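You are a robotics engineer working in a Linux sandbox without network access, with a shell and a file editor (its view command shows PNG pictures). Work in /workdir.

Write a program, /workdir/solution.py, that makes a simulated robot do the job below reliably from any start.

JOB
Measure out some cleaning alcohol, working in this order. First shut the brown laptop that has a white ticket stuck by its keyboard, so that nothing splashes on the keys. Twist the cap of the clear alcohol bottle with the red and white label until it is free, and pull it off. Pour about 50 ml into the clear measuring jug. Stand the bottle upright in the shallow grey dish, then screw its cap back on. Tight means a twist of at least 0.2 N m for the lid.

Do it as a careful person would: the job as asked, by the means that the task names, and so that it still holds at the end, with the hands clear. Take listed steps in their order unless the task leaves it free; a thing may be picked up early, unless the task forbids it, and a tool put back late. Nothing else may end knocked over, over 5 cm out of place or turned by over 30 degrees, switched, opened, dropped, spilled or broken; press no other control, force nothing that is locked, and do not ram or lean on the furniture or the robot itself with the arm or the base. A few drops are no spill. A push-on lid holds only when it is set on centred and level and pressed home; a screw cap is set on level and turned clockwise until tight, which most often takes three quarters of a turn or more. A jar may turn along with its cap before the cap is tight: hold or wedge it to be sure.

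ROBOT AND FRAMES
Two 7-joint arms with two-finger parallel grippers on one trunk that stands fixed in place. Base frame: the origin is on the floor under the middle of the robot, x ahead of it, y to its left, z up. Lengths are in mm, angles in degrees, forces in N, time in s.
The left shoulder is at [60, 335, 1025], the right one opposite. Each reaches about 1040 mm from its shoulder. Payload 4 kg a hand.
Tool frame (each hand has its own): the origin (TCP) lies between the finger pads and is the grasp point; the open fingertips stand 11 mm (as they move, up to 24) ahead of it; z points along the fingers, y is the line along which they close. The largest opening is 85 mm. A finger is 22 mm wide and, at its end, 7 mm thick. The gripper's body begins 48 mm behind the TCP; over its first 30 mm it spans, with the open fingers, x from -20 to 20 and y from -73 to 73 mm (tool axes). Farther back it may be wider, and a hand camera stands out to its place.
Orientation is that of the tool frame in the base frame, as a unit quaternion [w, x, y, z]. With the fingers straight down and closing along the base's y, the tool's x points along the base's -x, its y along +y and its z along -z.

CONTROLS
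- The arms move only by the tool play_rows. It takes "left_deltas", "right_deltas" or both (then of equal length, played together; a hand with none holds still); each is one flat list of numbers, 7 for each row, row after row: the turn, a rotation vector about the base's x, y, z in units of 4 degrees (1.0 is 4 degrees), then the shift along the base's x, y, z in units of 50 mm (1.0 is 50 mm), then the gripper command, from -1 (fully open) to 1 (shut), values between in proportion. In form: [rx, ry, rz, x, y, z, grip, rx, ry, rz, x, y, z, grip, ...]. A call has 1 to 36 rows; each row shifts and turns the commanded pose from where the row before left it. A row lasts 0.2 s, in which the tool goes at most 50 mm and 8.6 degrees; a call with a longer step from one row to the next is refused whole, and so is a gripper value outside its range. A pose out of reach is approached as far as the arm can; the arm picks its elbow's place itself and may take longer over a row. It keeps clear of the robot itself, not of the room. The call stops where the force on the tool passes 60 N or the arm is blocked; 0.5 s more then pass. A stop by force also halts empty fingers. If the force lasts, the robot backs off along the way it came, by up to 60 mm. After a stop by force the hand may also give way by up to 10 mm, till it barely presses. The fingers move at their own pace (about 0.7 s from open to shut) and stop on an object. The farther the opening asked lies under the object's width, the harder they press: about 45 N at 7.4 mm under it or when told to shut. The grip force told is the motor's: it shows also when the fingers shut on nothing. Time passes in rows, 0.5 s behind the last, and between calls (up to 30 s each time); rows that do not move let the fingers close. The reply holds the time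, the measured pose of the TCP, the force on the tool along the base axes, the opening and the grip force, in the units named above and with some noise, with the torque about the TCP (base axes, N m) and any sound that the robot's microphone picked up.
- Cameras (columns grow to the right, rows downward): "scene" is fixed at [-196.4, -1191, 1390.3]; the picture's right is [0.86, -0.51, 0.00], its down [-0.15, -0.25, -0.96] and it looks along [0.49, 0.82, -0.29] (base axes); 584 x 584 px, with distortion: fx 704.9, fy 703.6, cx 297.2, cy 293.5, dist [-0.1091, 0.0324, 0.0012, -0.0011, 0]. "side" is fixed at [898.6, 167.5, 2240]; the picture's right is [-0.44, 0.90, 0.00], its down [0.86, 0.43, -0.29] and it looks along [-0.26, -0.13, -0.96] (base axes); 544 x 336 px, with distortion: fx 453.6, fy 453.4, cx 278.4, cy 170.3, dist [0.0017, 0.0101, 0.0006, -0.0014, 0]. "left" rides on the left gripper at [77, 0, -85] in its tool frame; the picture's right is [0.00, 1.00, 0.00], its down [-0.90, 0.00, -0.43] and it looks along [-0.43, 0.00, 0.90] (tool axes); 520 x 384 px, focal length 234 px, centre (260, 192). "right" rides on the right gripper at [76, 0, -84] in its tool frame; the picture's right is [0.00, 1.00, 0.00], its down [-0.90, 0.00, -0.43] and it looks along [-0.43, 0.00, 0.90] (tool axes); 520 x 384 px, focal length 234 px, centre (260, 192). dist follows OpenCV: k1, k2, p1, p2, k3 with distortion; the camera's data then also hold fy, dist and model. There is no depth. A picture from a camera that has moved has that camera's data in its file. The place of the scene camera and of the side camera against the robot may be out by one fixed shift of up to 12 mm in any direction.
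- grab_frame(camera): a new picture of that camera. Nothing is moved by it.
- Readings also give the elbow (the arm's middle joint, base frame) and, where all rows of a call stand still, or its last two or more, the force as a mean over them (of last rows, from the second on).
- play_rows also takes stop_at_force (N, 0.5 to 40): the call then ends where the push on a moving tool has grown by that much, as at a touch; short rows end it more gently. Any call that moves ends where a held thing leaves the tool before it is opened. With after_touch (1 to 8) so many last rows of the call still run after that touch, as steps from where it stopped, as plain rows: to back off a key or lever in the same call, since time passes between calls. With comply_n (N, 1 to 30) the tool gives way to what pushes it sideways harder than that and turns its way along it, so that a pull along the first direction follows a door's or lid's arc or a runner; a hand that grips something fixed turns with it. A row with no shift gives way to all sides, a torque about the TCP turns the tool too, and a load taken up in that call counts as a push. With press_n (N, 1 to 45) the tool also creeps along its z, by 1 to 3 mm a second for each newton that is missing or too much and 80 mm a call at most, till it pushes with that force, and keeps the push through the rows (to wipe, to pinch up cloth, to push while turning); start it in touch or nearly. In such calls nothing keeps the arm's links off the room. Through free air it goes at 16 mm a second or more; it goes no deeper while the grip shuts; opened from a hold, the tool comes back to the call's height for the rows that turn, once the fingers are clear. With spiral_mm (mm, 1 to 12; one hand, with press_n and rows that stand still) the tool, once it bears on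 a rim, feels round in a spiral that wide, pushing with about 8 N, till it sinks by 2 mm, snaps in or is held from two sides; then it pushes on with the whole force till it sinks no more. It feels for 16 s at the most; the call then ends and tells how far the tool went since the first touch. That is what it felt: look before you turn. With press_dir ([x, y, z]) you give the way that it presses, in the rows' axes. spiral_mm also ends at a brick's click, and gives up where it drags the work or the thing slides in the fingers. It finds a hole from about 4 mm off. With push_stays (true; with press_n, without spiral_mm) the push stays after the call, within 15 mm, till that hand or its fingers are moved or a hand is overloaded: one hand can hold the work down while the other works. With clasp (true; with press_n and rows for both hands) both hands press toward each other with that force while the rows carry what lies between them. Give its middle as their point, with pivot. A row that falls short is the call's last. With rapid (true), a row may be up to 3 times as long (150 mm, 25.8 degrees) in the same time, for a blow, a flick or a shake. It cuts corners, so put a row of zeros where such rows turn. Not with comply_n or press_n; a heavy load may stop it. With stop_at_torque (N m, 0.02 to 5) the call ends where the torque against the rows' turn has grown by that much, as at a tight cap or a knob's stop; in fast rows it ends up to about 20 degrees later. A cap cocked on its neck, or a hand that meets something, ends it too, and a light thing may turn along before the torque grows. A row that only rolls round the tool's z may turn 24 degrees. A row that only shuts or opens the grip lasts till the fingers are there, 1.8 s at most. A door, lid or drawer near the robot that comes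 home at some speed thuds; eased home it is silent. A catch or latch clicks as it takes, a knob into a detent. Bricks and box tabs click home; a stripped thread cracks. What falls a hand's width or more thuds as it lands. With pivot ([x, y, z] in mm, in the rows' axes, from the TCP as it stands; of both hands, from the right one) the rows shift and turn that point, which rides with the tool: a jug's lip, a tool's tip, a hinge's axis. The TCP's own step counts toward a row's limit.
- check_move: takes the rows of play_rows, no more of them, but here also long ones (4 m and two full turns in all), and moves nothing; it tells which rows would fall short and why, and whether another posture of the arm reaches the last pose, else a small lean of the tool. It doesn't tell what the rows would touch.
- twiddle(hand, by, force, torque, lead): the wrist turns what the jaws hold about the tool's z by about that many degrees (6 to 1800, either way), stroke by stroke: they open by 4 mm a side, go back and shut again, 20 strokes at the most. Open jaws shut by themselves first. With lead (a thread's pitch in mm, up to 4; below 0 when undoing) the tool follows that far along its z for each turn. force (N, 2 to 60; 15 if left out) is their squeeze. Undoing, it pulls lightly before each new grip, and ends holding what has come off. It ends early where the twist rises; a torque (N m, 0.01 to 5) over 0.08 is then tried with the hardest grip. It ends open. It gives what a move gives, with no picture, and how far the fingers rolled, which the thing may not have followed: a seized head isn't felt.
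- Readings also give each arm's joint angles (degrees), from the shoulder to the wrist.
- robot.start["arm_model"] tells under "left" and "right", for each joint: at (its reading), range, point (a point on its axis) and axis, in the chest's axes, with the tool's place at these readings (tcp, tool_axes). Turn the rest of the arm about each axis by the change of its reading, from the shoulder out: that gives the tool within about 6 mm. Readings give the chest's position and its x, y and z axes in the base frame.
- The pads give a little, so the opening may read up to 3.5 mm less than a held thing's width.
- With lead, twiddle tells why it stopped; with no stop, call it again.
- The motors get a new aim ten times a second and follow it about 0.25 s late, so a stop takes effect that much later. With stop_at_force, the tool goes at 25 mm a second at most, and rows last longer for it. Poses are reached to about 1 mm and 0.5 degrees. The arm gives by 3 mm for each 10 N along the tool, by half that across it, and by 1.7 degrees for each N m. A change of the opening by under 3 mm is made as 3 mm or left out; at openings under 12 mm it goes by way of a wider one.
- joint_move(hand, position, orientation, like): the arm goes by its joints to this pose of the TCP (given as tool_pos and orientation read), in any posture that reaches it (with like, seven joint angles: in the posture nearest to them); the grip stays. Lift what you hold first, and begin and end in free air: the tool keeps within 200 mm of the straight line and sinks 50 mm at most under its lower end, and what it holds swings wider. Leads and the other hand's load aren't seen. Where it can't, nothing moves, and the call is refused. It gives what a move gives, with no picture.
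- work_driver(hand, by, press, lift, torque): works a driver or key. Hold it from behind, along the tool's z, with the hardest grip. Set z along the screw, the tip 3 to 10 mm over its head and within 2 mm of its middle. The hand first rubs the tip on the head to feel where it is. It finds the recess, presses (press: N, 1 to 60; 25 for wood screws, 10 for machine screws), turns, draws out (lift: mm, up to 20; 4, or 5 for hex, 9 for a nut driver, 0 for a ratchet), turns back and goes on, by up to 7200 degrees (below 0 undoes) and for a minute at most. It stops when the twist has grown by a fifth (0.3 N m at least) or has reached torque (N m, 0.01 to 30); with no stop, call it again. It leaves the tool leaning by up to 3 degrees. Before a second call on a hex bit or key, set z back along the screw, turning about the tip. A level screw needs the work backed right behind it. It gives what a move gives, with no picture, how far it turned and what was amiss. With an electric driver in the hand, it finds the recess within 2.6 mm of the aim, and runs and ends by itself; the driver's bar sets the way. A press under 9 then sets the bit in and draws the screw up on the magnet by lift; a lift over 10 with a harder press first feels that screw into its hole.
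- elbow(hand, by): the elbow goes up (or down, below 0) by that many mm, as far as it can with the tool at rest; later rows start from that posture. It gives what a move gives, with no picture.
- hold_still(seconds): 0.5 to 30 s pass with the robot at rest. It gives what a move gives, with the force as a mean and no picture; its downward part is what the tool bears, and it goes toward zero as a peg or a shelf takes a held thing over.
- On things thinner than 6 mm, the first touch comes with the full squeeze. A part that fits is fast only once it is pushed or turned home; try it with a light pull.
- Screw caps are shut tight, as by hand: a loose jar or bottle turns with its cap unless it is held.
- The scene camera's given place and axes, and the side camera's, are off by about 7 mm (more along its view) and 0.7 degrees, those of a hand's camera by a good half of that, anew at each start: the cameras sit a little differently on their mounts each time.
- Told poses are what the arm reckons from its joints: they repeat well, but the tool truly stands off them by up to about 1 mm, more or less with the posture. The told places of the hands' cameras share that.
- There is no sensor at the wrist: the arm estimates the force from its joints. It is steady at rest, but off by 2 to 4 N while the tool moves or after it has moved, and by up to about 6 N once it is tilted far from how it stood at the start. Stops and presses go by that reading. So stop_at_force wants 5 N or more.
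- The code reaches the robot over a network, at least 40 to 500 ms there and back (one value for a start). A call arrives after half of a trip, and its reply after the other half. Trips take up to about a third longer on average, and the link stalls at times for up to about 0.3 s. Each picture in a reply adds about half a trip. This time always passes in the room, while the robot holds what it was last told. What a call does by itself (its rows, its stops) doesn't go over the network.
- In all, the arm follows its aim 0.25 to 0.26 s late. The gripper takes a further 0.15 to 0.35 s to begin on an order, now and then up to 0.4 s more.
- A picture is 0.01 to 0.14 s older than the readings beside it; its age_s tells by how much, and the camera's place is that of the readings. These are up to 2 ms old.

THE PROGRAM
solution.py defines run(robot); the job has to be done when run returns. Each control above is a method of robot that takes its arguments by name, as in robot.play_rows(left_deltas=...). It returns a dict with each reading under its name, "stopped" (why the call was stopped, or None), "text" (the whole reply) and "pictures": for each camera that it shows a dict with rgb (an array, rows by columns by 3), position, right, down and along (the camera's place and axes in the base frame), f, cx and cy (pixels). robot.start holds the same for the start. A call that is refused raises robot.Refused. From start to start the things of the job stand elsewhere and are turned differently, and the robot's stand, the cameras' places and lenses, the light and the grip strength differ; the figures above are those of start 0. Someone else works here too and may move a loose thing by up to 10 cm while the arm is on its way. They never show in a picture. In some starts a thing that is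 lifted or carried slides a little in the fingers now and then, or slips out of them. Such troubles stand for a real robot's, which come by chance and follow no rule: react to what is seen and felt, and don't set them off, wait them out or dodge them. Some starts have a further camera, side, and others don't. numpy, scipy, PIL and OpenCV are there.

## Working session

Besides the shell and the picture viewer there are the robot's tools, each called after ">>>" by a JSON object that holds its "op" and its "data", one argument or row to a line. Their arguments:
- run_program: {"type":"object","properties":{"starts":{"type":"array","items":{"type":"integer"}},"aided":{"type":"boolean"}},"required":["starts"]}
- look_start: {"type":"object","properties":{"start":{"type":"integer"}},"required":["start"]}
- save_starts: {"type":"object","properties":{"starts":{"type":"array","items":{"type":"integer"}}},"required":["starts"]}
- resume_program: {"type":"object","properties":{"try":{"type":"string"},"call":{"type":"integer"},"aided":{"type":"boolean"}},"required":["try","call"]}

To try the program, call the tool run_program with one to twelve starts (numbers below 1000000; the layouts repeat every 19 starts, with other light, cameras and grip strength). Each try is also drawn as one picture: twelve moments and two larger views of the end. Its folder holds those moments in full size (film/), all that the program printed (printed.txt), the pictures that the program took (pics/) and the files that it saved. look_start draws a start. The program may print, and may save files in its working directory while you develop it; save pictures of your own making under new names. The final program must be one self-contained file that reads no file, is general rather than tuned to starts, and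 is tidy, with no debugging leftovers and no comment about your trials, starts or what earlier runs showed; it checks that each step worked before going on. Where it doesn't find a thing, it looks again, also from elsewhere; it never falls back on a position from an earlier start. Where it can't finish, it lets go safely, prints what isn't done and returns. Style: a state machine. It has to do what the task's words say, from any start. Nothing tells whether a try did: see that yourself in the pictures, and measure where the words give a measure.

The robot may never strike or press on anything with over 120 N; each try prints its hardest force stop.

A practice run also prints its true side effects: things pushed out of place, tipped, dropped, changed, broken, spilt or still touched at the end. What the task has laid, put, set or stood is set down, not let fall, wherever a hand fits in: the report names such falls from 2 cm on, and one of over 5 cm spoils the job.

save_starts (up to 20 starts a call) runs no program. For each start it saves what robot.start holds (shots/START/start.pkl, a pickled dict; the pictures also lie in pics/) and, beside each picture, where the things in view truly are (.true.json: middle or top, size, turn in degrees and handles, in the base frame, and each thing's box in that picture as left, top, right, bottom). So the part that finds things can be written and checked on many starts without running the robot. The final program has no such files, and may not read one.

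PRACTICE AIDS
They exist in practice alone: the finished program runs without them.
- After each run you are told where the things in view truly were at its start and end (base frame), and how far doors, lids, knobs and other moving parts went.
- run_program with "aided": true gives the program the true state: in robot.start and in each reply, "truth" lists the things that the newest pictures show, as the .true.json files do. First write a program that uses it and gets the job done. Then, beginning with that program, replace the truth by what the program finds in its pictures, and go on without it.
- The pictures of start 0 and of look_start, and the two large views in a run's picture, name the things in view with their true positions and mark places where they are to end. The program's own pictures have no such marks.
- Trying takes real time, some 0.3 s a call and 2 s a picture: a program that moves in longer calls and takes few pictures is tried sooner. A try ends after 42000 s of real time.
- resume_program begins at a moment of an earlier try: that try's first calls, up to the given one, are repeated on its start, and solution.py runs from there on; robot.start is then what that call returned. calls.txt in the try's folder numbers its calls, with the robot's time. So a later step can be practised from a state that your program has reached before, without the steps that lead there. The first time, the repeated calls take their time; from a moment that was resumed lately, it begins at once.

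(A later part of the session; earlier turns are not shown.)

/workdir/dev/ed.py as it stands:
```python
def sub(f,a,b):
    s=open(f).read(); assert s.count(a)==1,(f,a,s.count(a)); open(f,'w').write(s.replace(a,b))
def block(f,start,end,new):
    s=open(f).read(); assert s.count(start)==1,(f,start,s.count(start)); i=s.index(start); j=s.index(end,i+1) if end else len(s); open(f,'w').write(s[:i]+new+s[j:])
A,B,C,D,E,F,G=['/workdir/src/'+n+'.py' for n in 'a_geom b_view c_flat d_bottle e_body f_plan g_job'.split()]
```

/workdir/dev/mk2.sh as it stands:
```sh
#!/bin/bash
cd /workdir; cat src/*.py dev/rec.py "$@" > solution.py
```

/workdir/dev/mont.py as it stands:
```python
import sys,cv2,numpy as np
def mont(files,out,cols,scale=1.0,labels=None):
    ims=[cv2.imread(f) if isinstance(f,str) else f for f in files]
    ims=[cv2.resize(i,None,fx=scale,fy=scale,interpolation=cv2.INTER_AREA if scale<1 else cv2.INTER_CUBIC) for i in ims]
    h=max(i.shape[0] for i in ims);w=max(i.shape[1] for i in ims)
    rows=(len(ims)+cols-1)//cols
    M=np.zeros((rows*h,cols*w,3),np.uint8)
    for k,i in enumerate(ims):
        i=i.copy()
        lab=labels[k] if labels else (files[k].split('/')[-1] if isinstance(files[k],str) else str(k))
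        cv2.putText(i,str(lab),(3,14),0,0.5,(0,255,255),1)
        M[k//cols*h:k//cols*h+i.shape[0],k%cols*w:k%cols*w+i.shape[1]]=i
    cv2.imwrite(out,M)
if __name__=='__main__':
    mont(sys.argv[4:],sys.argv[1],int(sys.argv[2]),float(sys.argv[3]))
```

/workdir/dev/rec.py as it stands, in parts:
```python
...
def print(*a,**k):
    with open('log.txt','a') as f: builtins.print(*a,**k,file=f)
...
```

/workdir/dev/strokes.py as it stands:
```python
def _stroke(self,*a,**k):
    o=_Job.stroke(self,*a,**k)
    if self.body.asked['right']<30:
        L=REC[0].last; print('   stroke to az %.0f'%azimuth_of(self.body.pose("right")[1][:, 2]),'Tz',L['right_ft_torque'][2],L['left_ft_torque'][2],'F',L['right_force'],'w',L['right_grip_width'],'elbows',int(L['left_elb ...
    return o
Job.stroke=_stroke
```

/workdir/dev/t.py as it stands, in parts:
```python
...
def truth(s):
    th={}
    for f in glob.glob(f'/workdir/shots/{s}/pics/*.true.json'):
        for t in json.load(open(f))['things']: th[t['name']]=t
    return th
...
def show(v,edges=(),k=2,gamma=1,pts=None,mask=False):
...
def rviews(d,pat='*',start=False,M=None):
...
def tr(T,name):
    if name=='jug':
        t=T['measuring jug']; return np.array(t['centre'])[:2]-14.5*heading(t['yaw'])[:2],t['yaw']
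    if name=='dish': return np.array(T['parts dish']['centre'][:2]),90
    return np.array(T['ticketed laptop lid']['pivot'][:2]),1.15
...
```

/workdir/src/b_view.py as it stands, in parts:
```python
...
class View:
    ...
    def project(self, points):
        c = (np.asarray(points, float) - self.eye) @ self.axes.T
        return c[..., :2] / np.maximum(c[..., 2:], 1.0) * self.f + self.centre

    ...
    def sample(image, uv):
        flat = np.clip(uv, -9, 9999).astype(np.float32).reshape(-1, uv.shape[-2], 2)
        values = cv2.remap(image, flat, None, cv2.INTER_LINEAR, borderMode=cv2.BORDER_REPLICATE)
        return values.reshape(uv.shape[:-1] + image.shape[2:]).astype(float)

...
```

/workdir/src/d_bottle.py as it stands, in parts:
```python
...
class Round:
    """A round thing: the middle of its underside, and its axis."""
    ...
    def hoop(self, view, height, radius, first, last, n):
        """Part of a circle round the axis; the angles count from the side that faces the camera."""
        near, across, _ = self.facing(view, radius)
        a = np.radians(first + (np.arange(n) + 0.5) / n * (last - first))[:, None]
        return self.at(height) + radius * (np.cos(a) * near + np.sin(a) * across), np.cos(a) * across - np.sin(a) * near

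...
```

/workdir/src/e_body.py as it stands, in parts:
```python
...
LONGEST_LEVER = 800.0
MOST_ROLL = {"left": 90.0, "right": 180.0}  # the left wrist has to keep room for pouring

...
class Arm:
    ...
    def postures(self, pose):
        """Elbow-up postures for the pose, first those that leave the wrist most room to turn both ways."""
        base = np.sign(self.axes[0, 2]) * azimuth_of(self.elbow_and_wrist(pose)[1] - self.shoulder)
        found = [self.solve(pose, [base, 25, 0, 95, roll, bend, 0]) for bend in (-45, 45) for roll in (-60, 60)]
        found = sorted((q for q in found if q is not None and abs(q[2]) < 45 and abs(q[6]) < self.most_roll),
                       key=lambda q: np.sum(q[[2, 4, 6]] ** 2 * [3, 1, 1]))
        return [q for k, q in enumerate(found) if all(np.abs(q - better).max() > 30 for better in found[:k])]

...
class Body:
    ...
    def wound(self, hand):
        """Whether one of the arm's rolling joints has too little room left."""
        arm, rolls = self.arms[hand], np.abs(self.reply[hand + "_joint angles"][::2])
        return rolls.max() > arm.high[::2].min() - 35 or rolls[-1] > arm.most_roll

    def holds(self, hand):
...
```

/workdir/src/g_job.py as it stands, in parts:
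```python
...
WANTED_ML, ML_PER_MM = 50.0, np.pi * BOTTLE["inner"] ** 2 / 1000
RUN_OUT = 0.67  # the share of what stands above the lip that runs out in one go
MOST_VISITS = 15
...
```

```bash
cd /workdir; cat > /tmp/e.py <<'E'
exec(open('/workdir/dev/ed.py').read())
sub(E,'''MOST_ROLL = {"left": 90.0, "right": 180.0}  # the left wrist has to keep room for pouring''','''MOST_ROLL = {"left": 85.0, "right": 180.0}  # the left wrist has to keep room to roll on for pouring''')
sub(E,'''abs(q[6]) < self.most_roll),''','''q[6] < self.most_roll),''')
sub(E,'''        arm, rolls = self.arms[hand], np.abs(self.reply[hand + "_joint angles"][::2])
        return rolls.max() > arm.high[::2].min() - 35 or rolls[-1] > arm.most_roll
''','''        arm, rolls = self.arms[hand], self.reply[hand + "_joint angles"][::2]
        return np.abs(rolls).max() > arm.high[::2].min() - 35 or rolls[-1] > arm.most_roll
''')
E
python3 /tmp/e.py; python3 /tmp/a.py | cut -c1-200 | head -20
```

```text
18 b-70:[79,-68,-33] b-70:[94,-78,-33] b-70:[74,-59,-43] d-70:[83,-60,-59] d-70:[86,-68,-55] d-70:[86,-55,-72] S[[24, -32, -9, 131, 36, 39, -53]] S[[-36, -11, 2, 108, -43, 66, 75], [-46, -11, -6, 108,
17 b-70:[83,-69,-39] b-70:[94,-78,-38] b-70:[80,-61,-48] d-70:[86,-61,-67] d-70:[88,-68,-61] d-70:[90,-57,-81]
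16 b-70:[115,-94,-33] b-70:[125,-102,-32] b-70:[106,-89,-43] d-70:[87,-69,-52] d-70:[93,-77,-50] d-70:[86,-63,-62]
15 b-70:[57,-50,-33] b-70:[65,-59,-32] b-70:[60,-40,-43] d-70:[77,-55,-53] d-70:[80,-63,-48] d-70:[81,-48,-66]
14 b-80:[84,-72,-32] b-80:[100,-82,-31] b-80:[77,-62,-42] d-70:[72,-54,-46] d-70:[77,-62,-43] d-70:[76,-47,-58]
13 b-70:[78,-65,-39] b-70:[88,-73,-38] b-70:[76,-56,-49] d-60:[79,-49,-64] d-60:[79,-56,-56] d-60:[88,-44,-82]
12 b-70:[62,-52,-36] b-70:[70,-61,-34] b-70:[65,-43,-46] d-70:[77,-55,-53] d-70:[80,-63,-48] d-70:[81,-48,-66]
11 b-70:[99,-82,-40] b-70:[109,-91,-39] b-70:[93,-76,-49] d-70:[91,-74,-59] d-70:[96,-82,-56] d-70:[90,-68,-68]
10 b-70:[91,-75,-41] b-70:[101,-84,-39] b-70:[86,-68,-50] d-65:[86,-60,-69] d-65:[87,-67,-62] d-65:[91,-56,-84]
9 b-70:[71,-52,-46] b-70:[75,-60,-43] b-70:[75,-45,-58] d-70:[81,-56,-60] d-70:[83,-63,-55] d-70:[86,-50,-74]
8 b-70:[97,-80,-34] b-70:[110,-89,-33] b-70:[89,-72,-44] d-70:[91,-74,-59] d-70:[96,-82,-56] d-70:[90,-68,-68]
7 b-95:[97,-99,-76] b-95:[97,-106,-80] b-95:[96,-94,-82] d-70:[88,-65,-66] d-70:[90,-73,-61] d-70:[90,-61,-78]
6 b-70:[86,-72,-37] b-70:[98,-81,-36] b-70:[81,-64,-47] d-70:[90,-70,-66] d-70:[93,-77,-61] d-70:[91,-65,-77]
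5 b-70:[87,-70,-50] b-70:[93,-78,-48] b-70:[86,-63,-60] d-70:[88,-65,-66] d-70:[90,-73,-61] d-70:[90,-61,-78]
4 b-70:[79,-66,-38] b-70:[90,-75,-37] b-70:[76,-58,-47] d-70:[83,-60,-59] d-70:[86,-68,-55] d-70:[86,-55,-72]
3 b-70:[112,-91,-34] b-70:[123,-100,-32] b-70:[103,-86,-43] d-70:[91,-74,-59] d-70:[96,-82,-56] d-70:[90,-68,-68]
2 b-70:[103,-84,-32] b-70:[117,-94,-31] b-70:[94,-77,-43] d-70:[80,-59,-52] d-70:[84,-67,-49] d-70:[82,-53,-64]
1 b-70:[78,-58,-51] b-70:[82,-66,-47] b-70:[80,-51,-62] d-45:[39,-24,-26]|[19,-17,8] d-45:[36,-34,-23] d-45:[26,-3,2]|[-8,-3,39]|[69,-14,-60]
0 b-70:[112,-91,-33] b-70:[123,-100,-31] b-70:[103,-86,-42] d-70:[83,-64,-52] d-70:[89,-72,-49] d-70:[84,-58,-63]
```

```bash
cd /workdir; cat > /tmp/b.py <<'E'
exec(open('/workdir/dev/t.py').read())
ims=[];L=[]
for s in (196,198,200,202,203,207):
    d=f'/workdir/runs/025_start{s}'
    for v in rviews(d,'*jugpic_right'):
        j,yaw=tr(v.truth,'jug'); c=v.project(np.array([[*j,760+30]]))[0]
        im=show(v,k=3); x,y=int(c[0]*3),int(c[1]*3)
        ims.append(im[max(y-170,0):y+150,max(x-160,0):x+160]); L.append(f'{s} {v.name[:3]}')
mont(ims,'/workdir/view/a.png',6,1,L)
E
python3 /tmp/b.py; cat src/c_flat.py | sed -n 1,60p
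```

```text
# ---------------------------------------------------------------- laptop, dish and jug

JUG = dict(height=145.0, radius=60.0, spout=72.0, handle=102.0)
LAPTOP = dict(hinge=26.0, lid=270.0, depth=277.0, half=192.0, shut=32.0)
DISH = dict(half=(65.0, 45.0), rim=12.0)


def joined(curves):
    return np.vstack([c[0] for c in curves]), np.vstack([c[1] for c in curves])


def sides(xs, ys, z, spacing):
    """The four sides of a level rectangle, counter-clockwise."""
    corners = box(xs, ys, (z,))[[0, 2, 3, 1, 0]]
    return [line(a + 3 * unit(b - a), b - 3 * unit(b - a), max(3, int(np.linalg.norm(b - a) / spacing)))
            for a, b in zip(corners, corners[1:])]


def jug_rim():
    angles = np.linspace(20, 340, 55)
    rim = heading(angles) * (59 + 12 * np.exp(-((angles - 180) / 23) ** 2))[:, None] + (JUG["height"] - 1) * UP
    return (rim[1:] + rim[:-1]) / 2, unit(np.diff(rim, axis=0))


# Level edges in each thing's own frame, with heights over the desk, and how they look.
# The laptop's origin lies under its hinge, with x away from its user; its edges are the ticket's
# and the keyboard's. The jug's x points to its handle.
SHAPES = {
    "laptop": [(joined(sides((-250, -211), (-163, -100), 20, 5)), "light", "fall", 0.04),
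               (joined(sides((-168, -44), (-172, 172), 20, 18)), "light", "rise", 0.06)],
    "dish": [(side, "light", "fall", 0.07) for side in sides((-65, 65), (-45, 45), 11, 8)],
    "jug": [(jug_rim(), "light", "line", 0.02)],
}
TURNS = {"laptop": np.arange(-45, 46, 2.5), "dish": np.arange(0, 180, 5), "jug": np.arange(0, 360, 12)}
LEAST_MATCH = {"laptop": 0.5, "dish": 0.33, "jug": 0.55}


class Placed:
    """Where a thing stands: its origin on the desk and its turn."""

    def __init__(self, x, y, z, yaw):
        self.origin, self.yaw, self.axes = np.array([x, y, z], float), float(yaw), turn(UP, yaw)

    def point(self, own):
        return np.asarray(own, float) @ self.axes.T + self.origin

    def own(self, points):
        return (points - self.origin) @ self.axes


def shape_edges(name, placed, views):
    return [Edge(view, (placed.point(points), tangents @ placed.axes.T), *looks)
            for (points, tangents), *looks in SHAPES[name] for view in views]


def likely_places(name, views, around, span, count=4, cell=3.0):
    """The places and turns on the desk at which the pictures hold most of a thing's edges."""
    n = int(span / cell)
```

View /workdir/view/a.png

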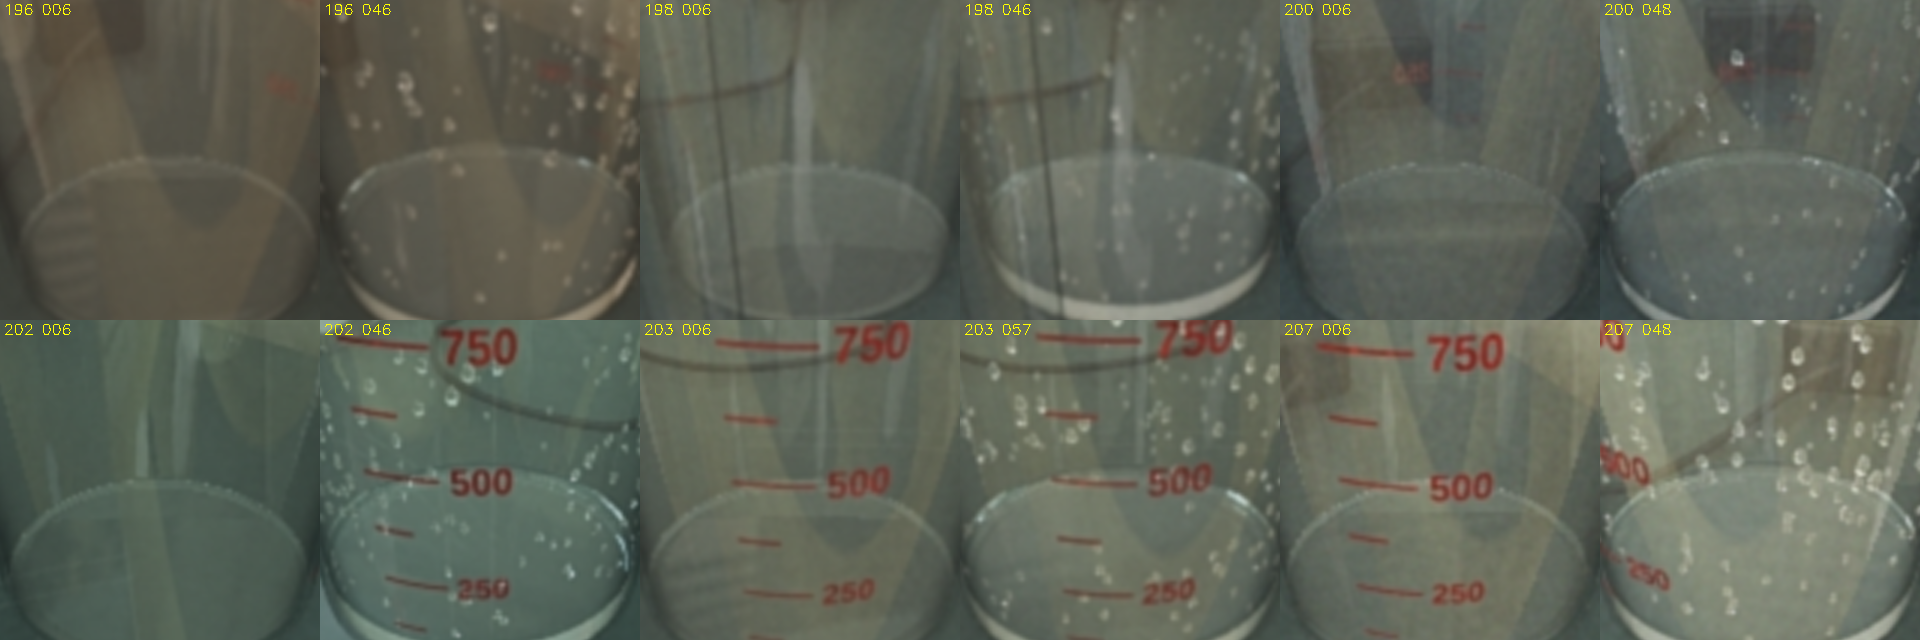

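```bash
cd /workdir; cat > /tmp/b.py <<'E'
exec(open('/workdir/dev/t.py').read())
ims=[];L=[]
for s in (198,203):
    d=f'/workdir/runs/025_start{s}'
    for v in rviews(d,'*jugpic_right'):
        print(v.truth['measuring jug'], v.eye)
        j,yaw=tr(v.truth,'jug'); J=Round([*j,760]); c=v.project(np.array([[*j,760+10]]))[0]
        pts=np.vstack([J.hoop(v,h,46,a,a+1,1)[0] for h in range(0,16,2) for a in (0,180)]+[J.hoop(v,2,46,0,360,40)[0]])
        k=6; im=show(v,k=k,pts=pts); x,y=int(c[0]*k),int(c[1]*k)
        im=im[max(y-300,0):y+330,max(x-420,0):x+420]; im=np.clip((im.astype(float)-40)*1.8,0,255).astype(np.uint8)
        ims.append(im); L.append(f'{s} {v.name[:3]}')
mont(ims,'/workdir/view/a.png',2,1,L)
E
python3 /tmp/b.py
```

```text
{'name': 'measuring jug', 'centre': [563.0, -182.0, 832.0], 'size': [173.0, 120.0, 145.0], 'yaw': 139.0, 'tilt': 0, 'foot_top_z': [760.0, 905.0], 'handles': [[502.0, -130.0, 840.0]]} [ 384.68 -105.27  904.52]
{'name': 'measuring jug', 'centre': [563.0, -182.0, 832.0], 'size': [173.0, 120.0, 145.0], 'yaw': 139.0, 'tilt': 0, 'foot_top_z': [760.0, 905.0], 'handles': [[502.0, -130.0, 840.0]]} [ 385.45 -104.46  904.26]
{'name': 'measuring jug', 'centre': [654.0, -291.0, 832.0], 'size': [173.0, 120.0, 145.0], 'yaw': -108.0, 'tilt': 0, 'foot_top_z': [760.0, 905.0], 'handles': [[629.0, -367.0, 840.0]]} [ 497.97 -202.    904.71]
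{'name': 'measuring jug', 'centre': [654.0, -291.0, 832.0], 'size': [173.0, 120.0, 145.0], 'yaw': -108.0, 'tilt': 0, 'foot_top_z': [760.0, 905.0], 'handles': [[629.0, -367.0, 840.0]]} [ 499.35 -201.21  902.41]
```

View /workdir/view/a.png

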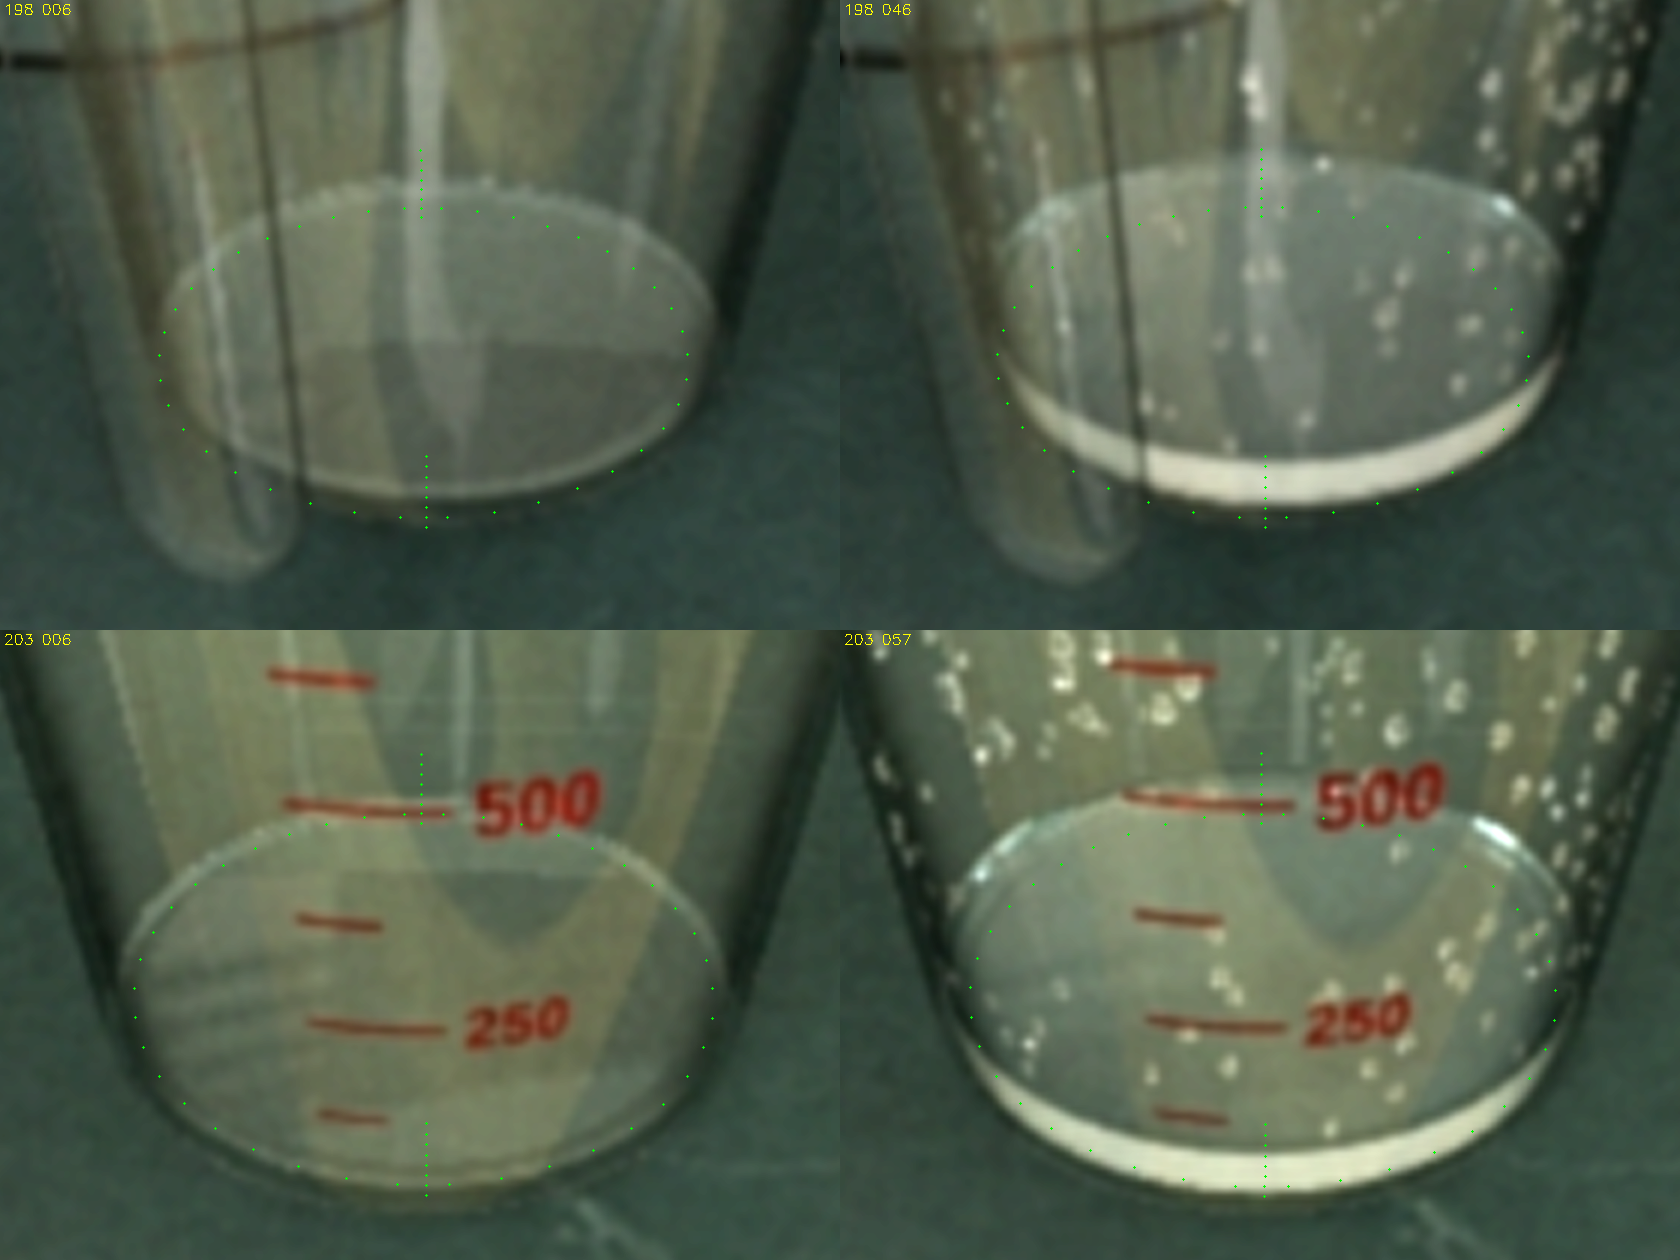

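```bash
cd /workdir; cat > /tmp/b.py <<'E'
exec(open('/workdir/dev/t.py').read())
for s in (196,198,200,202,203,207):
    d=f'/workdir/runs/025_start{s}'
    for v in rviews(d,'*jugpic_right'):
        j,yaw=tr(v.truth,'jug'); J=Round([*j,760])
        H=np.arange(-4,110,0.25); R=lambda h:48.5+11.5*h/145
        P=np.array([J.hoop(v,h,R(h),-40,40,41)[0] for h in H]); uv=v.project(P)
        red=v.sample(v.redness,uv); lum=np.median(v.sample(v.rgb[...,1],uv)[:,14:27],1)
        cols=np.argsort(-(red>0.1).sum(0))
        # marks: columns with most separate peaks
        best=[]
        for c in range(41):
            r=red[:,c]; pk=[H[i] for i in range(3,len(H)-3) if r[i]>0.07 and r[i]==r[max(i-12,0):i+13].max()]
            if len(pk)>len(best): best=pk
        m=H<25; base=np.median(lum[(H>16)&(H<25)]); top=lum[m].max(); on=H[m][lum[m]>(top+base)/2]
        print(s,v.name[:3],'marks',np.round(best,1).tolist(),'band',on.min(),on.max(),'thick',on.max()-on.min()+.25,'contrast %.0f'%(top-base))
E
python3 /tmp/b.py
```

```text
196 006 marks [38.5, 44.5, 51.2, 61.5, 64.8, 82.8, 90.2, 101.0] band 7.75 15.5 thick 8.0 contrast 5
196 046 marks [33.8, 42.2, 85.2, 94.5, 103.8, 108.8] band 6.0 13.5 thick 7.75 contrast 61
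198 006 marks [] band 9.5 24.75 thick 15.5 contrast 8
198 046 marks [] band 8.25 15.5 thick 7.5 contrast 59
200 006 marks [86.5, 105.0] band 5.5 8.0 thick 2.75 contrast 6
200 048 marks [89.0, 106.5] band 4.25 11.0 thick 7.0 contrast 56
202 006 marks [] band 8.0 8.75 thick 1.0 contrast 1
202 046 marks [33.8, 64.5, 68.2, 92.5, 96.8] band 4.75 13.25 thick 8.75 contrast 57
203 006 marks [18.2, 34.5, 50.2, 65.5, 80.2, 94.2, 108.0] band 14.25 20.5 thick 6.5 contrast 1
203 057 marks [18.0, 34.8, 50.2, 65.8, 80.2, 94.5, 107.8] band 4.75 11.5 thick 7.0 contrast 57
207 006 marks [16.8, 33.5, 49.8, 65.2, 79.5, 93.8, 107.8] band 6.0 12.25 thick 6.5 contrast 6
207 048 marks [35.8, 63.5, 67.8, 91.8, 96.8] band 5.25 13.0 thick 8.0 contrast 61
```

```bash
cd /workdir; sed -i 's/^RUN_OUT = 0.67 /RUN_OUT = 0.69 /' src/g_job.py; dev/mk2.sh dev/log.py dev/strokes.py; python3 -c "import ast;ast.parse(open('solution.py').read())"; cp -r src old/src_2100
```

```text
(no output)
```

>>> {"op": "run_program", "data": {
  "starts": [197,204,210,211,212,213,214,215,216,217,218,219],
  "aided": true
}}

```text
start 197: the program ran to its end; ended at 421 s after 202 calls; force stops 0; side effects: none; picture: runs/026_start197/film.png
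truly, at the start (base frame, mm): ticketed laptop lid middle [859.0, 244.0, 914.0], turned to 70.0 degrees (shut 0.0, open 112.0); alcohol bottle middle [698.0, -58.0, 844.0], turned -165.0 degrees; measuring jug middle [542.0, -159.0, 832.0], turned -105.0 degrees; parts dish middle [800.0, -120.0, 766.0], turned 90.0 degrees; lid middle [698.0, -58.0, 923.0], turned -165.0 degrees
truly, at the end (base frame, mm): ticketed laptop lid middle [768.0, 242.0, 786.0], turned to -0.0 degrees (shut 0.0, open 112.0); alcohol bottle middle [799.0, -119.0, 848.0], turned -146.0 degrees; measuring jug middle [542.0, -159.0, 832.0], turned -105.0 degrees; parts dish middle [800.0, -120.0, 766.0], turned 90.0 degrees; lid middle [799.0, -119.0, 927.0], turned -73.0 degrees; mains lead middle [952.0, -220.0, 772.0]; charger lead middle [849.0, -300.0, 763.0]; ticketed laptop middle [770.0, 242.0, 770.0], turned -89.0 degrees; loose mains plug middle [1064.0, -241.0, 767.0], turned -33.0 degrees; laptop charger middle [900.0, -400.0, 775.0], turned 0.0 degrees; charger tip middle [1039.0, -360.0, 765.0], turned 11.0 degrees
truly, parts that move: ticketed laptop lid turns from 0 (shut) to 112 (open) degrees: 70 at the start, -0 to 70 on the way, -0 at the end; ticketed laptop power button slides from 0 (shut) to 2 (open) mm: -0 at the start, -0 to -0 on the way, -0 at the end; ticketed laptop test button slides from 0 (shut) to 2 (open) mm: -0 at the start, -0 to -0 on the way, -0 at the end; right desk top drawer slides from 0 (shut) to 430 (open) mm: 0 at the start, 0 to 0 on the way, 0 at the end; right desk second drawer slides from 0 (shut) to 430 (open) mm: 0 at the start, 0 to 0 on the way, 0 at the end

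start 204: the program ran to its end; ended at 412 s after 208 calls; force stops 0; side effects: none; picture: runs/026_start204/film.png
truly, at the start (base frame, mm): ticketed laptop lid middle [709.0, 144.0, 914.0], turned to 70.0 degrees (shut 0.0, open 112.0); alcohol bottle middle [406.0, -120.0, 844.0], turned -68.0 degrees; measuring jug middle [425.0, -446.0, 832.0], turned 63.0 degrees; parts dish middle [650.0, -220.0, 766.0], turned 90.0 degrees; lid middle [406.0, -120.0, 923.0], turned -68.0 degrees; computer mouse middle [538.0, 599.0, 777.0], turned -80.0 degrees
truly, at the end (base frame, mm): ticketed laptop lid middle [618.0, 142.0, 786.0], turned to -0.0 degrees (shut 0.0, open 112.0); alcohol bottle middle [649.0, -222.0, 848.0], turned -56.0 degrees; measuring jug middle [425.0, -446.0, 832.0], turned 63.0 degrees; parts dish middle [650.0, -220.0, 766.0], turned 90.0 degrees; lid middle [649.0, -222.0, 928.0], turned 2.0 degrees; mains lead middle [802.0, -320.0, 772.0]; charger lead middle [699.0, -400.0, 763.0]; ticketed laptop middle [620.0, 142.0, 770.0], turned -89.0 degrees; loose mains plug middle [914.0, -341.0, 767.0], turned -33.0 degrees; laptop charger middle [750.0, -500.0, 775.0], turned 0.0 degrees; charger tip middle [889.0, -460.0, 765.0], turned 11.0 degrees
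truly, parts that move: ticketed laptop lid turns from 0 (shut) to 112 (open) degrees: 70 at the start, -0 to 70 on the way, -0 at the end; right desk top drawer slides from 0 (shut) to 430 (open) mm: 0 at the start, 0 to 0 on the way, 0 at the end; right desk second drawer slides from 0 (shut) to 430 (open) mm: 0 at the start, 0 to 0 on the way, 0 at the end

start 210: the program ran to its end; ended at 388 s after 212 calls; force stops 0; side effects: none; picture: runs/026_start210/film.png
truly, at the start (base frame, mm): ticketed laptop lid middle [909.0, 144.0, 914.0], turned to 70.0 degrees (shut 0.0, open 112.0); alcohol bottle middle [686.0, -186.0, 844.0], turned 96.0 degrees; measuring jug middle [603.0, -393.0, 832.0], turned 6.0 degrees; parts dish middle [850.0, -220.0, 766.0], turned 90.0 degrees; lid middle [686.0, -186.0, 923.0], turned 96.0 degrees
truly, at the end (base frame, mm): ticketed laptop lid middle [818.0, 142.0, 786.0], turned to -0.0 degrees (shut 0.0, open 112.0); alcohol bottle middle [850.0, -224.0, 848.0], turned 119.0 degrees; measuring jug middle [603.0, -393.0, 832.0], turned 6.0 degrees; parts dish middle [850.0, -220.0, 766.0], turned 90.0 degrees; lid middle [850.0, -224.0, 927.0], turned -178.0 degrees; mains lead middle [1002.0, -320.0, 772.0]; charger lead middle [899.0, -400.0, 763.0]; ticketed laptop middle [820.0, 142.0, 770.0], turned -89.0 degrees; loose mains plug middle [1114.0, -341.0, 767.0], turned -33.0 degrees; laptop charger middle [950.0, -500.0, 775.0], turned 0.0 degrees; charger tip middle [1089.0, -460.0, 765.0], turned 11.0 degrees
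truly, parts that move: ticketed laptop lid turns from 0 (shut) to 112 (open) degrees: 70 at the start, -0 to 70 on the way, -0 at the end; right desk top drawer slides from 0 (shut) to 430 (open) mm: 0 at the start, 0 to 0 on the way, 0 at the end; right desk second drawer slides from 0 (shut) to 430 (open) mm: 0 at the start, 0 to 0 on the way, 0 at the end

start 211: the program ran to its end; ended at 399 s after 204 calls; force stops 0; side effects: none; picture: runs/026_start211/film.png
truly, at the start (base frame, mm): ticketed laptop lid middle [759.0, 194.0, 914.0], turned to 70.0 degrees (shut 0.0, open 112.0); alcohol bottle middle [457.0, 56.0, 844.0], turned 21.0 degrees; measuring jug middle [513.0, -422.0, 832.0], turned -79.0 degrees; parts dish middle [700.0, -170.0, 766.0], turned 90.0 degrees; lid middle [457.0, 56.0, 923.0], turned 21.0 degrees
truly, at the end (base frame, mm): ticketed laptop lid middle [668.0, 192.0, 786.0], turned to -0.0 degrees (shut 0.0, open 112.0); alcohol bottle middle [698.0, -169.0, 848.0], turned 17.0 degrees; measuring jug middle [513.0, -422.0, 832.0], turned -79.0 degrees; parts dish middle [700.0, -170.0, 766.0], turned 90.0 degrees; lid middle [698.0, -169.0, 927.0], turned 107.0 degrees; ticketed laptop test button middle [779.0, 41.0, 781.0], slid to -0.0 (shut 0.0, open 2.0); mains lead middle [852.0, -270.0, 772.0]; charger lead middle [749.0, -350.0, 763.0]; ticketed laptop middle [670.0, 192.0, 770.0], turned -89.0 degrees; loose mains plug middle [964.0, -291.0, 767.0], turned -33.0 degrees; laptop charger middle [800.0, -450.0, 775.0], turned 0.0 degrees; charger tip middle [939.0, -410.0, 765.0], turned 11.0 degrees
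truly, parts that move: ticketed laptop lid turns from 0 (shut) to 112 (open) degrees: 70 at the start, -0 to 70 on the way, -0 at the end; ticketed laptop power button slides from 0 (shut) to 2 (open) mm: -0 at the start, -0 to -0 on the way, -0 at the end; ticketed laptop test button slides from 0 (shut) to 2 (open) mm: -0 at the start, -0 to -0 on the way, -0 at the end; right desk top drawer slides from 0 (shut) to 430 (open) mm: 0 at the start, 0 to 0 on the way, 0 at the end; right desk second drawer slides from 0 (shut) to 430 (open) mm: 0 at the start, 0 to 0 on the way, 0 at the end

start 212: the program ran to its end; ended at 416 s after 204 calls; force stops 0; side effects: none; picture: runs/026_start212/film.png
truly, at the start (base frame, mm): ticketed laptop lid middle [809.0, 344.0, 914.0], turned to 70.0 degrees (shut 0.0, open 112.0); alcohol bottle middle [466.0, 130.0, 844.0], turned -39.0 degrees; measuring jug middle [579.0, -268.0, 832.0], turned 47.0 degrees; parts dish middle [750.0, -20.0, 766.0], turned 90.0 degrees; lid middle [466.0, 130.0, 923.0], turned -39.0 degrees
truly, at the end (base frame, mm): ticketed laptop lid middle [718.0, 342.0, 786.0], turned to -0.0 degrees (shut 0.0, open 112.0); alcohol bottle middle [750.0, -19.0, 848.0], turned -39.0 degrees; measuring jug middle [579.0, -268.0, 832.0], turned 47.0 degrees; parts dish middle [750.0, -20.0, 766.0], turned 90.0 degrees; lid middle [750.0, -19.0, 927.0], turned 26.0 degrees; mains lead middle [902.0, -120.0, 772.0]; charger lead middle [799.0, -200.0, 763.0]; ticketed laptop middle [720.0, 342.0, 770.0], turned -89.0 degrees; loose mains plug middle [1014.0, -141.0, 767.0], turned -33.0 degrees; laptop charger middle [850.0, -300.0, 775.0], turned 0.0 degrees;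 charger tip middle [989.0, -260.0, 765.0], turned 11.0 degrees
truly, parts that move: ticketed laptop lid turns from 0 (shut) to 112 (open) degrees: 70 at the start, -0 to 70 on the way, -0 at the end; ticketed laptop power button slides from 0 (shut) to 2 (open) mm: -0 at the start, -0 to -0 on the way, -0 at the end; ticketed laptop test button slides from 0 (shut) to 2 (open) mm: -0 at the start, -0 to -0 on the way, -0 at the end; right desk top drawer slides from 0 (shut) to 430 (open) mm: 0 at the start, 0 to 0 on the way, 0 at the end; right desk second drawer slides from 0 (shut) to 430 (open) mm: 0 at the start, 0 to 0 on the way, 0 at the end

start 213: the program ran to its end; ended at 398 s after 202 calls; force stops 0; side effects: none; picture: runs/026_start213/film.png
truly, at the start (base frame, mm): ticketed laptop lid middle [809.0, 194.0, 914.0], turned to 70.0 degrees (shut 0.0, open 112.0); alcohol bottle middle [562.0, -100.0, 844.0], turned -54.0 degrees; measuring jug middle [564.0, -447.0, 832.0], turned -144.0 degrees; parts dish middle [750.0, -170.0, 766.0], turned 90.0 degrees; lid middle [562.0, -100.0, 923.0], turned -54.0 degrees
truly, at the end (base frame, mm): ticketed laptop lid middle [718.0, 192.0, 786.0], turned to -0.0 degrees (shut 0.0, open 112.0); alcohol bottle middle [747.0, -172.0, 848.0], turned -57.0 degrees; measuring jug middle [564.0, -447.0, 832.0], turned -144.0 degrees; parts dish middle [750.0, -170.0, 766.0], turned 90.0 degrees; lid middle [747.0, -172.0, 927.0], turned 28.0 degrees; mains lead middle [902.0, -270.0, 772.0]; charger lead middle [799.0, -350.0, 763.0]; ticketed laptop middle [720.0, 192.0, 770.0], turned -89.0 degrees; loose mains plug middle [1014.0, -291.0, 767.0], turned -33.0 degrees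; laptop charger middle [850.0, -450.0, 775.0], turned 0.0 degrees; charger tip middle [989.0, -410.0, 765.0], turned 11.0 degrees
truly, parts that move: ticketed laptop lid turns from 0 (shut) to 112 (open) degrees: 70 at the start, -0 to 70 on the way, -0 at the end; ticketed laptop power button slides from 0 (shut) to 2 (open) mm: -0 at the start, -0 to -0 on the way, -0 at the end; ticketed laptop test button slides from 0 (shut) to 2 (open) mm: -0 at the start, -0 to -0 on the way, -0 at the end; right desk top drawer slides from 0 (shut) to 430 (open) mm: 0 at the start, 0 to 0 on the way, 0 at the end; right desk second drawer slides from 0 (shut) to 430 (open) mm: 0 at the start, 0 to 0 on the way, 0 at the end

start 214: the program ran to its end; ended at 428 s after 216 calls; force stops 0; side effects: none; picture: runs/026_start214/film.png
truly, at the start (base frame, mm): ticketed laptop lid middle [859.0, 244.0, 914.0], turned to 70.0 degrees (shut 0.0, open 112.0); alcohol bottle middle [683.0, -60.0, 844.0], turned 5.0 degrees; measuring jug middle [679.0, -321.0, 832.0], turned -126.0 degrees; parts dish middle [800.0, -120.0, 766.0], turned 90.0 degrees; lid middle [683.0, -60.0, 923.0], turned 4.0 degrees
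truly, at the end (base frame, mm): ticketed laptop lid middle [768.0, 242.0, 786.0], turned to -0.0 degrees (shut 0.0, open 112.0); alcohol bottle middle [797.0, -121.0, 848.0], turned 3.0 degrees; measuring jug middle [679.0, -321.0, 832.0], turned -126.0 degrees; parts dish middle [800.0, -120.0, 766.0], turned 90.0 degrees; lid middle [797.0, -121.0, 927.0], turned 86.0 degrees; mains lead middle [952.0, -220.0, 772.0]; charger lead middle [849.0, -300.0, 763.0]; ticketed laptop middle [770.0, 242.0, 770.0], turned -89.0 degrees; loose mains plug middle [1064.0, -241.0, 767.0], turned -33.0 degrees; laptop charger middle [900.0, -400.0, 775.0], turned 0.0 degrees; charger tip middle [1039.0, -360.0, 765.0], turned 11.0 degrees
truly, parts that move: ticketed laptop lid turns from 0 (shut) to 112 (open) degrees: 70 at the start, -0 to 70 on the way, -0 at the end; ticketed laptop power button slides from 0 (shut) to 2 (open) mm: -0 at the start, -0 to -0 on the way, -0 at the end; ticketed laptop test button slides from 0 (shut) to 2 (open) mm: -0 at the start, -0 to -0 on the way, -0 at the end; right desk top drawer slides from 0 (shut) to 430 (open) mm: 0 at the start, 0 to 0 on the way, 0 at the end; right desk second drawer slides from 0 (shut) to 430 (open) mm: 0 at the start, 0 to 0 on the way, 0 at the end

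start 215: the program ran to its end; ended at 390 s after 202 calls; force stops 0; side effects: none; picture: runs/026_start215/film.png
truly, at the start (base frame, mm): ticketed laptop lid middle [859.0, 294.0, 914.0], turned to 70.0 degrees (shut 0.0, open 112.0); alcohol bottle middle [546.0, -43.0, 844.0], turned 178.0 degrees; measuring jug middle [722.0, -329.0, 832.0], turned 18.0 degrees; parts dish middle [800.0, -70.0, 766.0], turned 90.0 degrees; lid middle [546.0, -43.0, 923.0], turned 178.0 degrees
truly, at the end (base frame, mm): ticketed laptop lid middle [768.0, 292.0, 786.0], turned to -0.0 degrees (shut 0.0, open 112.0); alcohol bottle middle [798.0, -72.0, 848.0], turned 180.0 degrees; measuring jug middle [722.0, -329.0, 832.0], turned 18.0 degrees; parts dish middle [800.0, -70.0, 766.0], turned 90.0 degrees; lid middle [798.0, -72.0, 927.0], turned -104.0 degrees; mains lead middle [950.0, -171.0, 771.0]; charger lead middle [851.0, -244.0, 763.0]; ticketed laptop middle [770.0, 292.0, 770.0], turned -89.0 degrees; loose mains plug middle [1064.0, -191.0, 767.0], turned -33.0 degrees; laptop charger middle [900.0, -350.0, 775.0], turned 0.0 degrees; charger tip middle [1039.0, -310.0, 765.0], turned 11.0 degrees
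truly, parts that move: ticketed laptop lid turns from 0 (shut) to 112 (open) degrees: 70 at the start, -0 to 70 on the way, -0 at the end; ticketed laptop power button slides from 0 (shut) to 2 (open) mm: -0 at the start, -0 to -0 on the way, -0 at the end; right desk top drawer slides from 0 (shut) to 430 (open) mm: 0 at the start, 0 to 0 on the way, 0 at the end; right desk second drawer slides from 0 (shut) to 430 (open) mm: 0 at the start, 0 to 0 on the way, 0 at the end

start 216: the program ran to its end; ended at 388 s after 210 calls; force stops 0; side effects: none; picture: runs/026_start216/film.png
truly, at the start (base frame, mm): ticketed laptop lid middle [859.0, 244.0, 914.0], turned to 70.0 degrees (shut 0.0, open 112.0); alcohol bottle middle [698.0, -58.0, 844.0], turned -165.0 degrees; measuring jug middle [542.0, -159.0, 832.0], turned -105.0 degrees; parts dish middle [800.0, -120.0, 766.0], turned 90.0 degrees; lid middle [698.0, -58.0, 923.0], turned -165.0 degrees
truly, at the end (base frame, mm): ticketed laptop lid middle [768.0, 242.0, 786.0], turned to -0.0 degrees (shut 0.0, open 112.0); alcohol bottle middle [798.0, -121.0, 848.0], turned -147.0 degrees; measuring jug middle [542.0, -159.0, 832.0], turned -105.0 degrees; parts dish middle [800.0, -120.0, 766.0], turned 90.0 degrees; lid middle [798.0, -121.0, 927.0], turned -63.0 degrees; mains lead middle [952.0, -220.0, 772.0]; charger lead middle [849.0, -300.0, 763.0]; ticketed laptop middle [770.0, 242.0, 770.0], turned -89.0 degrees; loose mains plug middle [1064.0, -241.0, 767.0], turned -33.0 degrees; laptop charger middle [900.0, -400.0, 775.0], turned 0.0 degrees; charger tip middle [1039.0, -360.0, 765.0], turned 11.0 degrees
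truly, parts that move: ticketed laptop lid turns from 0 (shut) to 112 (open) degrees: 70 at the start, -0 to 70 on the way, -0 at the end; right desk top drawer slides from 0 (shut) to 430 (open) mm: 0 at the start, 0 to 0 on the way, 0 at the end; right desk second drawer slides from 0 (shut) to 430 (open) mm: 0 at the start, 0 to 0 on the way, 0 at the end

start 217: the program ran to its end; ended at 435 s after 202 calls; force stops 0; side effects: none; picture: runs/026_start217/film.png
truly, at the start (base frame, mm): ticketed laptop lid middle [809.0, 344.0, 914.0], turned to 70.0 degrees (shut 0.0, open 112.0); alcohol bottle middle [493.0, 25.0, 844.0], turned 3.0 degrees; measuring jug middle [563.0, -182.0, 832.0], turned 139.0 degrees; parts dish middle [750.0, -20.0, 766.0], turned 90.0 degrees; lid middle [493.0, 25.0, 923.0], turned 3.0 degrees
truly, at the end (base frame, mm): ticketed laptop lid middle [718.0, 342.0, 786.0], turned to -0.0 degrees (shut 0.0, open 112.0); alcohol bottle middle [749.0, -19.0, 848.0], turned 3.0 degrees; measuring jug middle [563.0, -182.0, 832.0], turned 139.0 degrees; parts dish middle [750.0, -20.0, 766.0], turned 90.0 degrees; lid middle [749.0, -19.0, 927.0], turned 82.0 degrees; ticketed laptop test button middle [829.0, 191.0, 781.0], slid to -0.0 (shut 0.0, open 2.0); mains lead middle [902.0, -120.0, 772.0]; charger lead middle [799.0, -200.0, 763.0]; ticketed laptop middle [720.0, 342.0, 770.0], turned -89.0 degrees; loose mains plug middle [1014.0, -141.0, 767.0], turned -33.0 degrees; laptop charger middle [850.0, -300.0, 775.0], turned 0.0 degrees; charger tip middle [989.0, -260.0, 765.0], turned 11.0 degrees
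truly, parts that move: ticketed laptop lid turns from 0 (shut) to 112 (open) degrees: 70 at the start, -0 to 70 on the way, -0 at the end; ticketed laptop power button slides from 0 (shut) to 2 (open) mm: -0 at the start, -0 to -0 on the way, -0 at the end; ticketed laptop test button slides from 0 (shut) to 2 (open) mm: -0 at the start, -0 to -0 on the way, -0 at the end; right desk top drawer slides from 0 (shut) to 430 (open) mm: 0 at the start, 0 to 0 on the way, 0 at the end; right desk second drawer slides from 0 (shut) to 430 (open) mm: 0 at the start, 0 to 0 on the way, 0 at the end

start 218: the program ran to its end; ended at 477 s after 208 calls; force stops 0; side effects: none; picture: runs/026_start218/film.png
truly, at the start (base frame, mm): ticketed laptop lid middle [809.0, 144.0, 914.0], turned to 70.0 degrees (shut 0.0, open 112.0); alcohol bottle middle [650.0, -240.0, 844.0], turned -27.0 degrees; measuring jug middle [554.0, -415.0, 832.0], turned -24.0 degrees; parts dish middle [750.0, -220.0, 766.0], turned 90.0 degrees; computer mouse middle [638.0, 599.0, 777.0], turned -80.0 degrees
truly, at the end (base frame, mm): ticketed laptop lid middle [718.0, 142.0, 786.0], turned to -0.0 degrees (shut 0.0, open 112.0); alcohol bottle middle [747.0, -219.0, 848.0], turned -27.0 degrees; measuring jug middle [554.0, -415.0, 832.0], turned -24.0 degrees; parts dish middle [750.0, -220.0, 766.0], turned 90.0 degrees; lid middle [747.0, -219.0, 927.0], turned 64.0 degrees; mains lead middle [902.0, -320.0, 772.0]; charger lead middle [799.0, -400.0, 763.0]; ticketed laptop middle [720.0, 142.0, 770.0], turned -89.0 degrees; loose mains plug middle [1014.0, -341.0, 767.0], turned -33.0 degrees; laptop charger middle [850.0, -500.0, 775.0], turned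 0.0 degrees; charger tip middle [989.0, -460.0, 765.0], turned 11.0 degrees
truly, parts that move: ticketed laptop lid turns from 0 (shut) to 112 (open) degrees: 70 at the start, -0 to 70 on the way, -0 at the end; right desk top drawer slides from 0 (shut) to 430 (open) mm: 0 at the start, 0 to 0 on the way, 0 at the end; right desk second drawer slides from 0 (shut) to 430 (open) mm: 0 at the start, 0 to 0 on the way, 0 at the end

start 219: the program ran to its end; ended at 479 s after 219 calls; force stops 0; side effects: none; picture: runs/026_start219/film.png
truly, at the start (base frame, mm): ticketed laptop lid middle [909.0, 244.0, 914.0], turned to 70.0 degrees (shut 0.0, open 112.0); alcohol bottle middle [579.0, -6.0, 844.0], turned -59.0 degrees; measuring jug middle [797.0, -401.0, 832.0], turned 89.0 degrees; parts dish middle [850.0, -120.0, 766.0], turned 90.0 degrees; lid middle [579.0, -6.0, 923.0], turned -59.0 degrees
truly, at the end (base frame, mm): ticketed laptop lid middle [818.0, 242.0, 786.0], turned to -0.0 degrees (shut 0.0, open 112.0); alcohol bottle middle [848.0, -116.0, 848.0], turned -58.0 degrees; measuring jug middle [773.0, -374.0, 832.0], turned 86.0 degrees; parts dish middle [850.0, -120.0, 766.0], turned 90.0 degrees; lid middle [848.0, -116.0, 927.0], turned 15.0 degrees; mains lead middle [1001.0, -220.0, 771.0]; charger lead middle [901.0, -297.0, 763.0]; ticketed laptop middle [820.0, 242.0, 770.0], turned -89.0 degrees; loose mains plug middle [1114.0, -241.0, 767.0], turned -33.0 degrees; laptop charger middle [950.0, -400.0, 775.0], turned 0.0 degrees; charger tip middle [1089.0, -360.0, 765.0], turned 11.0 degrees
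truly, parts that move: ticketed laptop lid turns from 0 (shut) to 112 (open) degrees: 70 at the start, -0 to 70 on the way, -0 at the end; ticketed laptop power button slides from 0 (shut) to 2 (open) mm: -0 at the start, -0 to -0 on the way, -0 at the end; ticketed laptop test button slides from 0 (shut) to 2 (open) mm: -0 at the start, -0 to -0 on the way, -0 at the end; right desk top drawer slides from 0 (shut) to 430 (open) mm: 0 at the start, 0 to 0 on the way, 0 at the end; right desk second drawer slides from 0 (shut) to 430 (open) mm: 0 at the start, 0 to 0 on the way, 0 at the end
```

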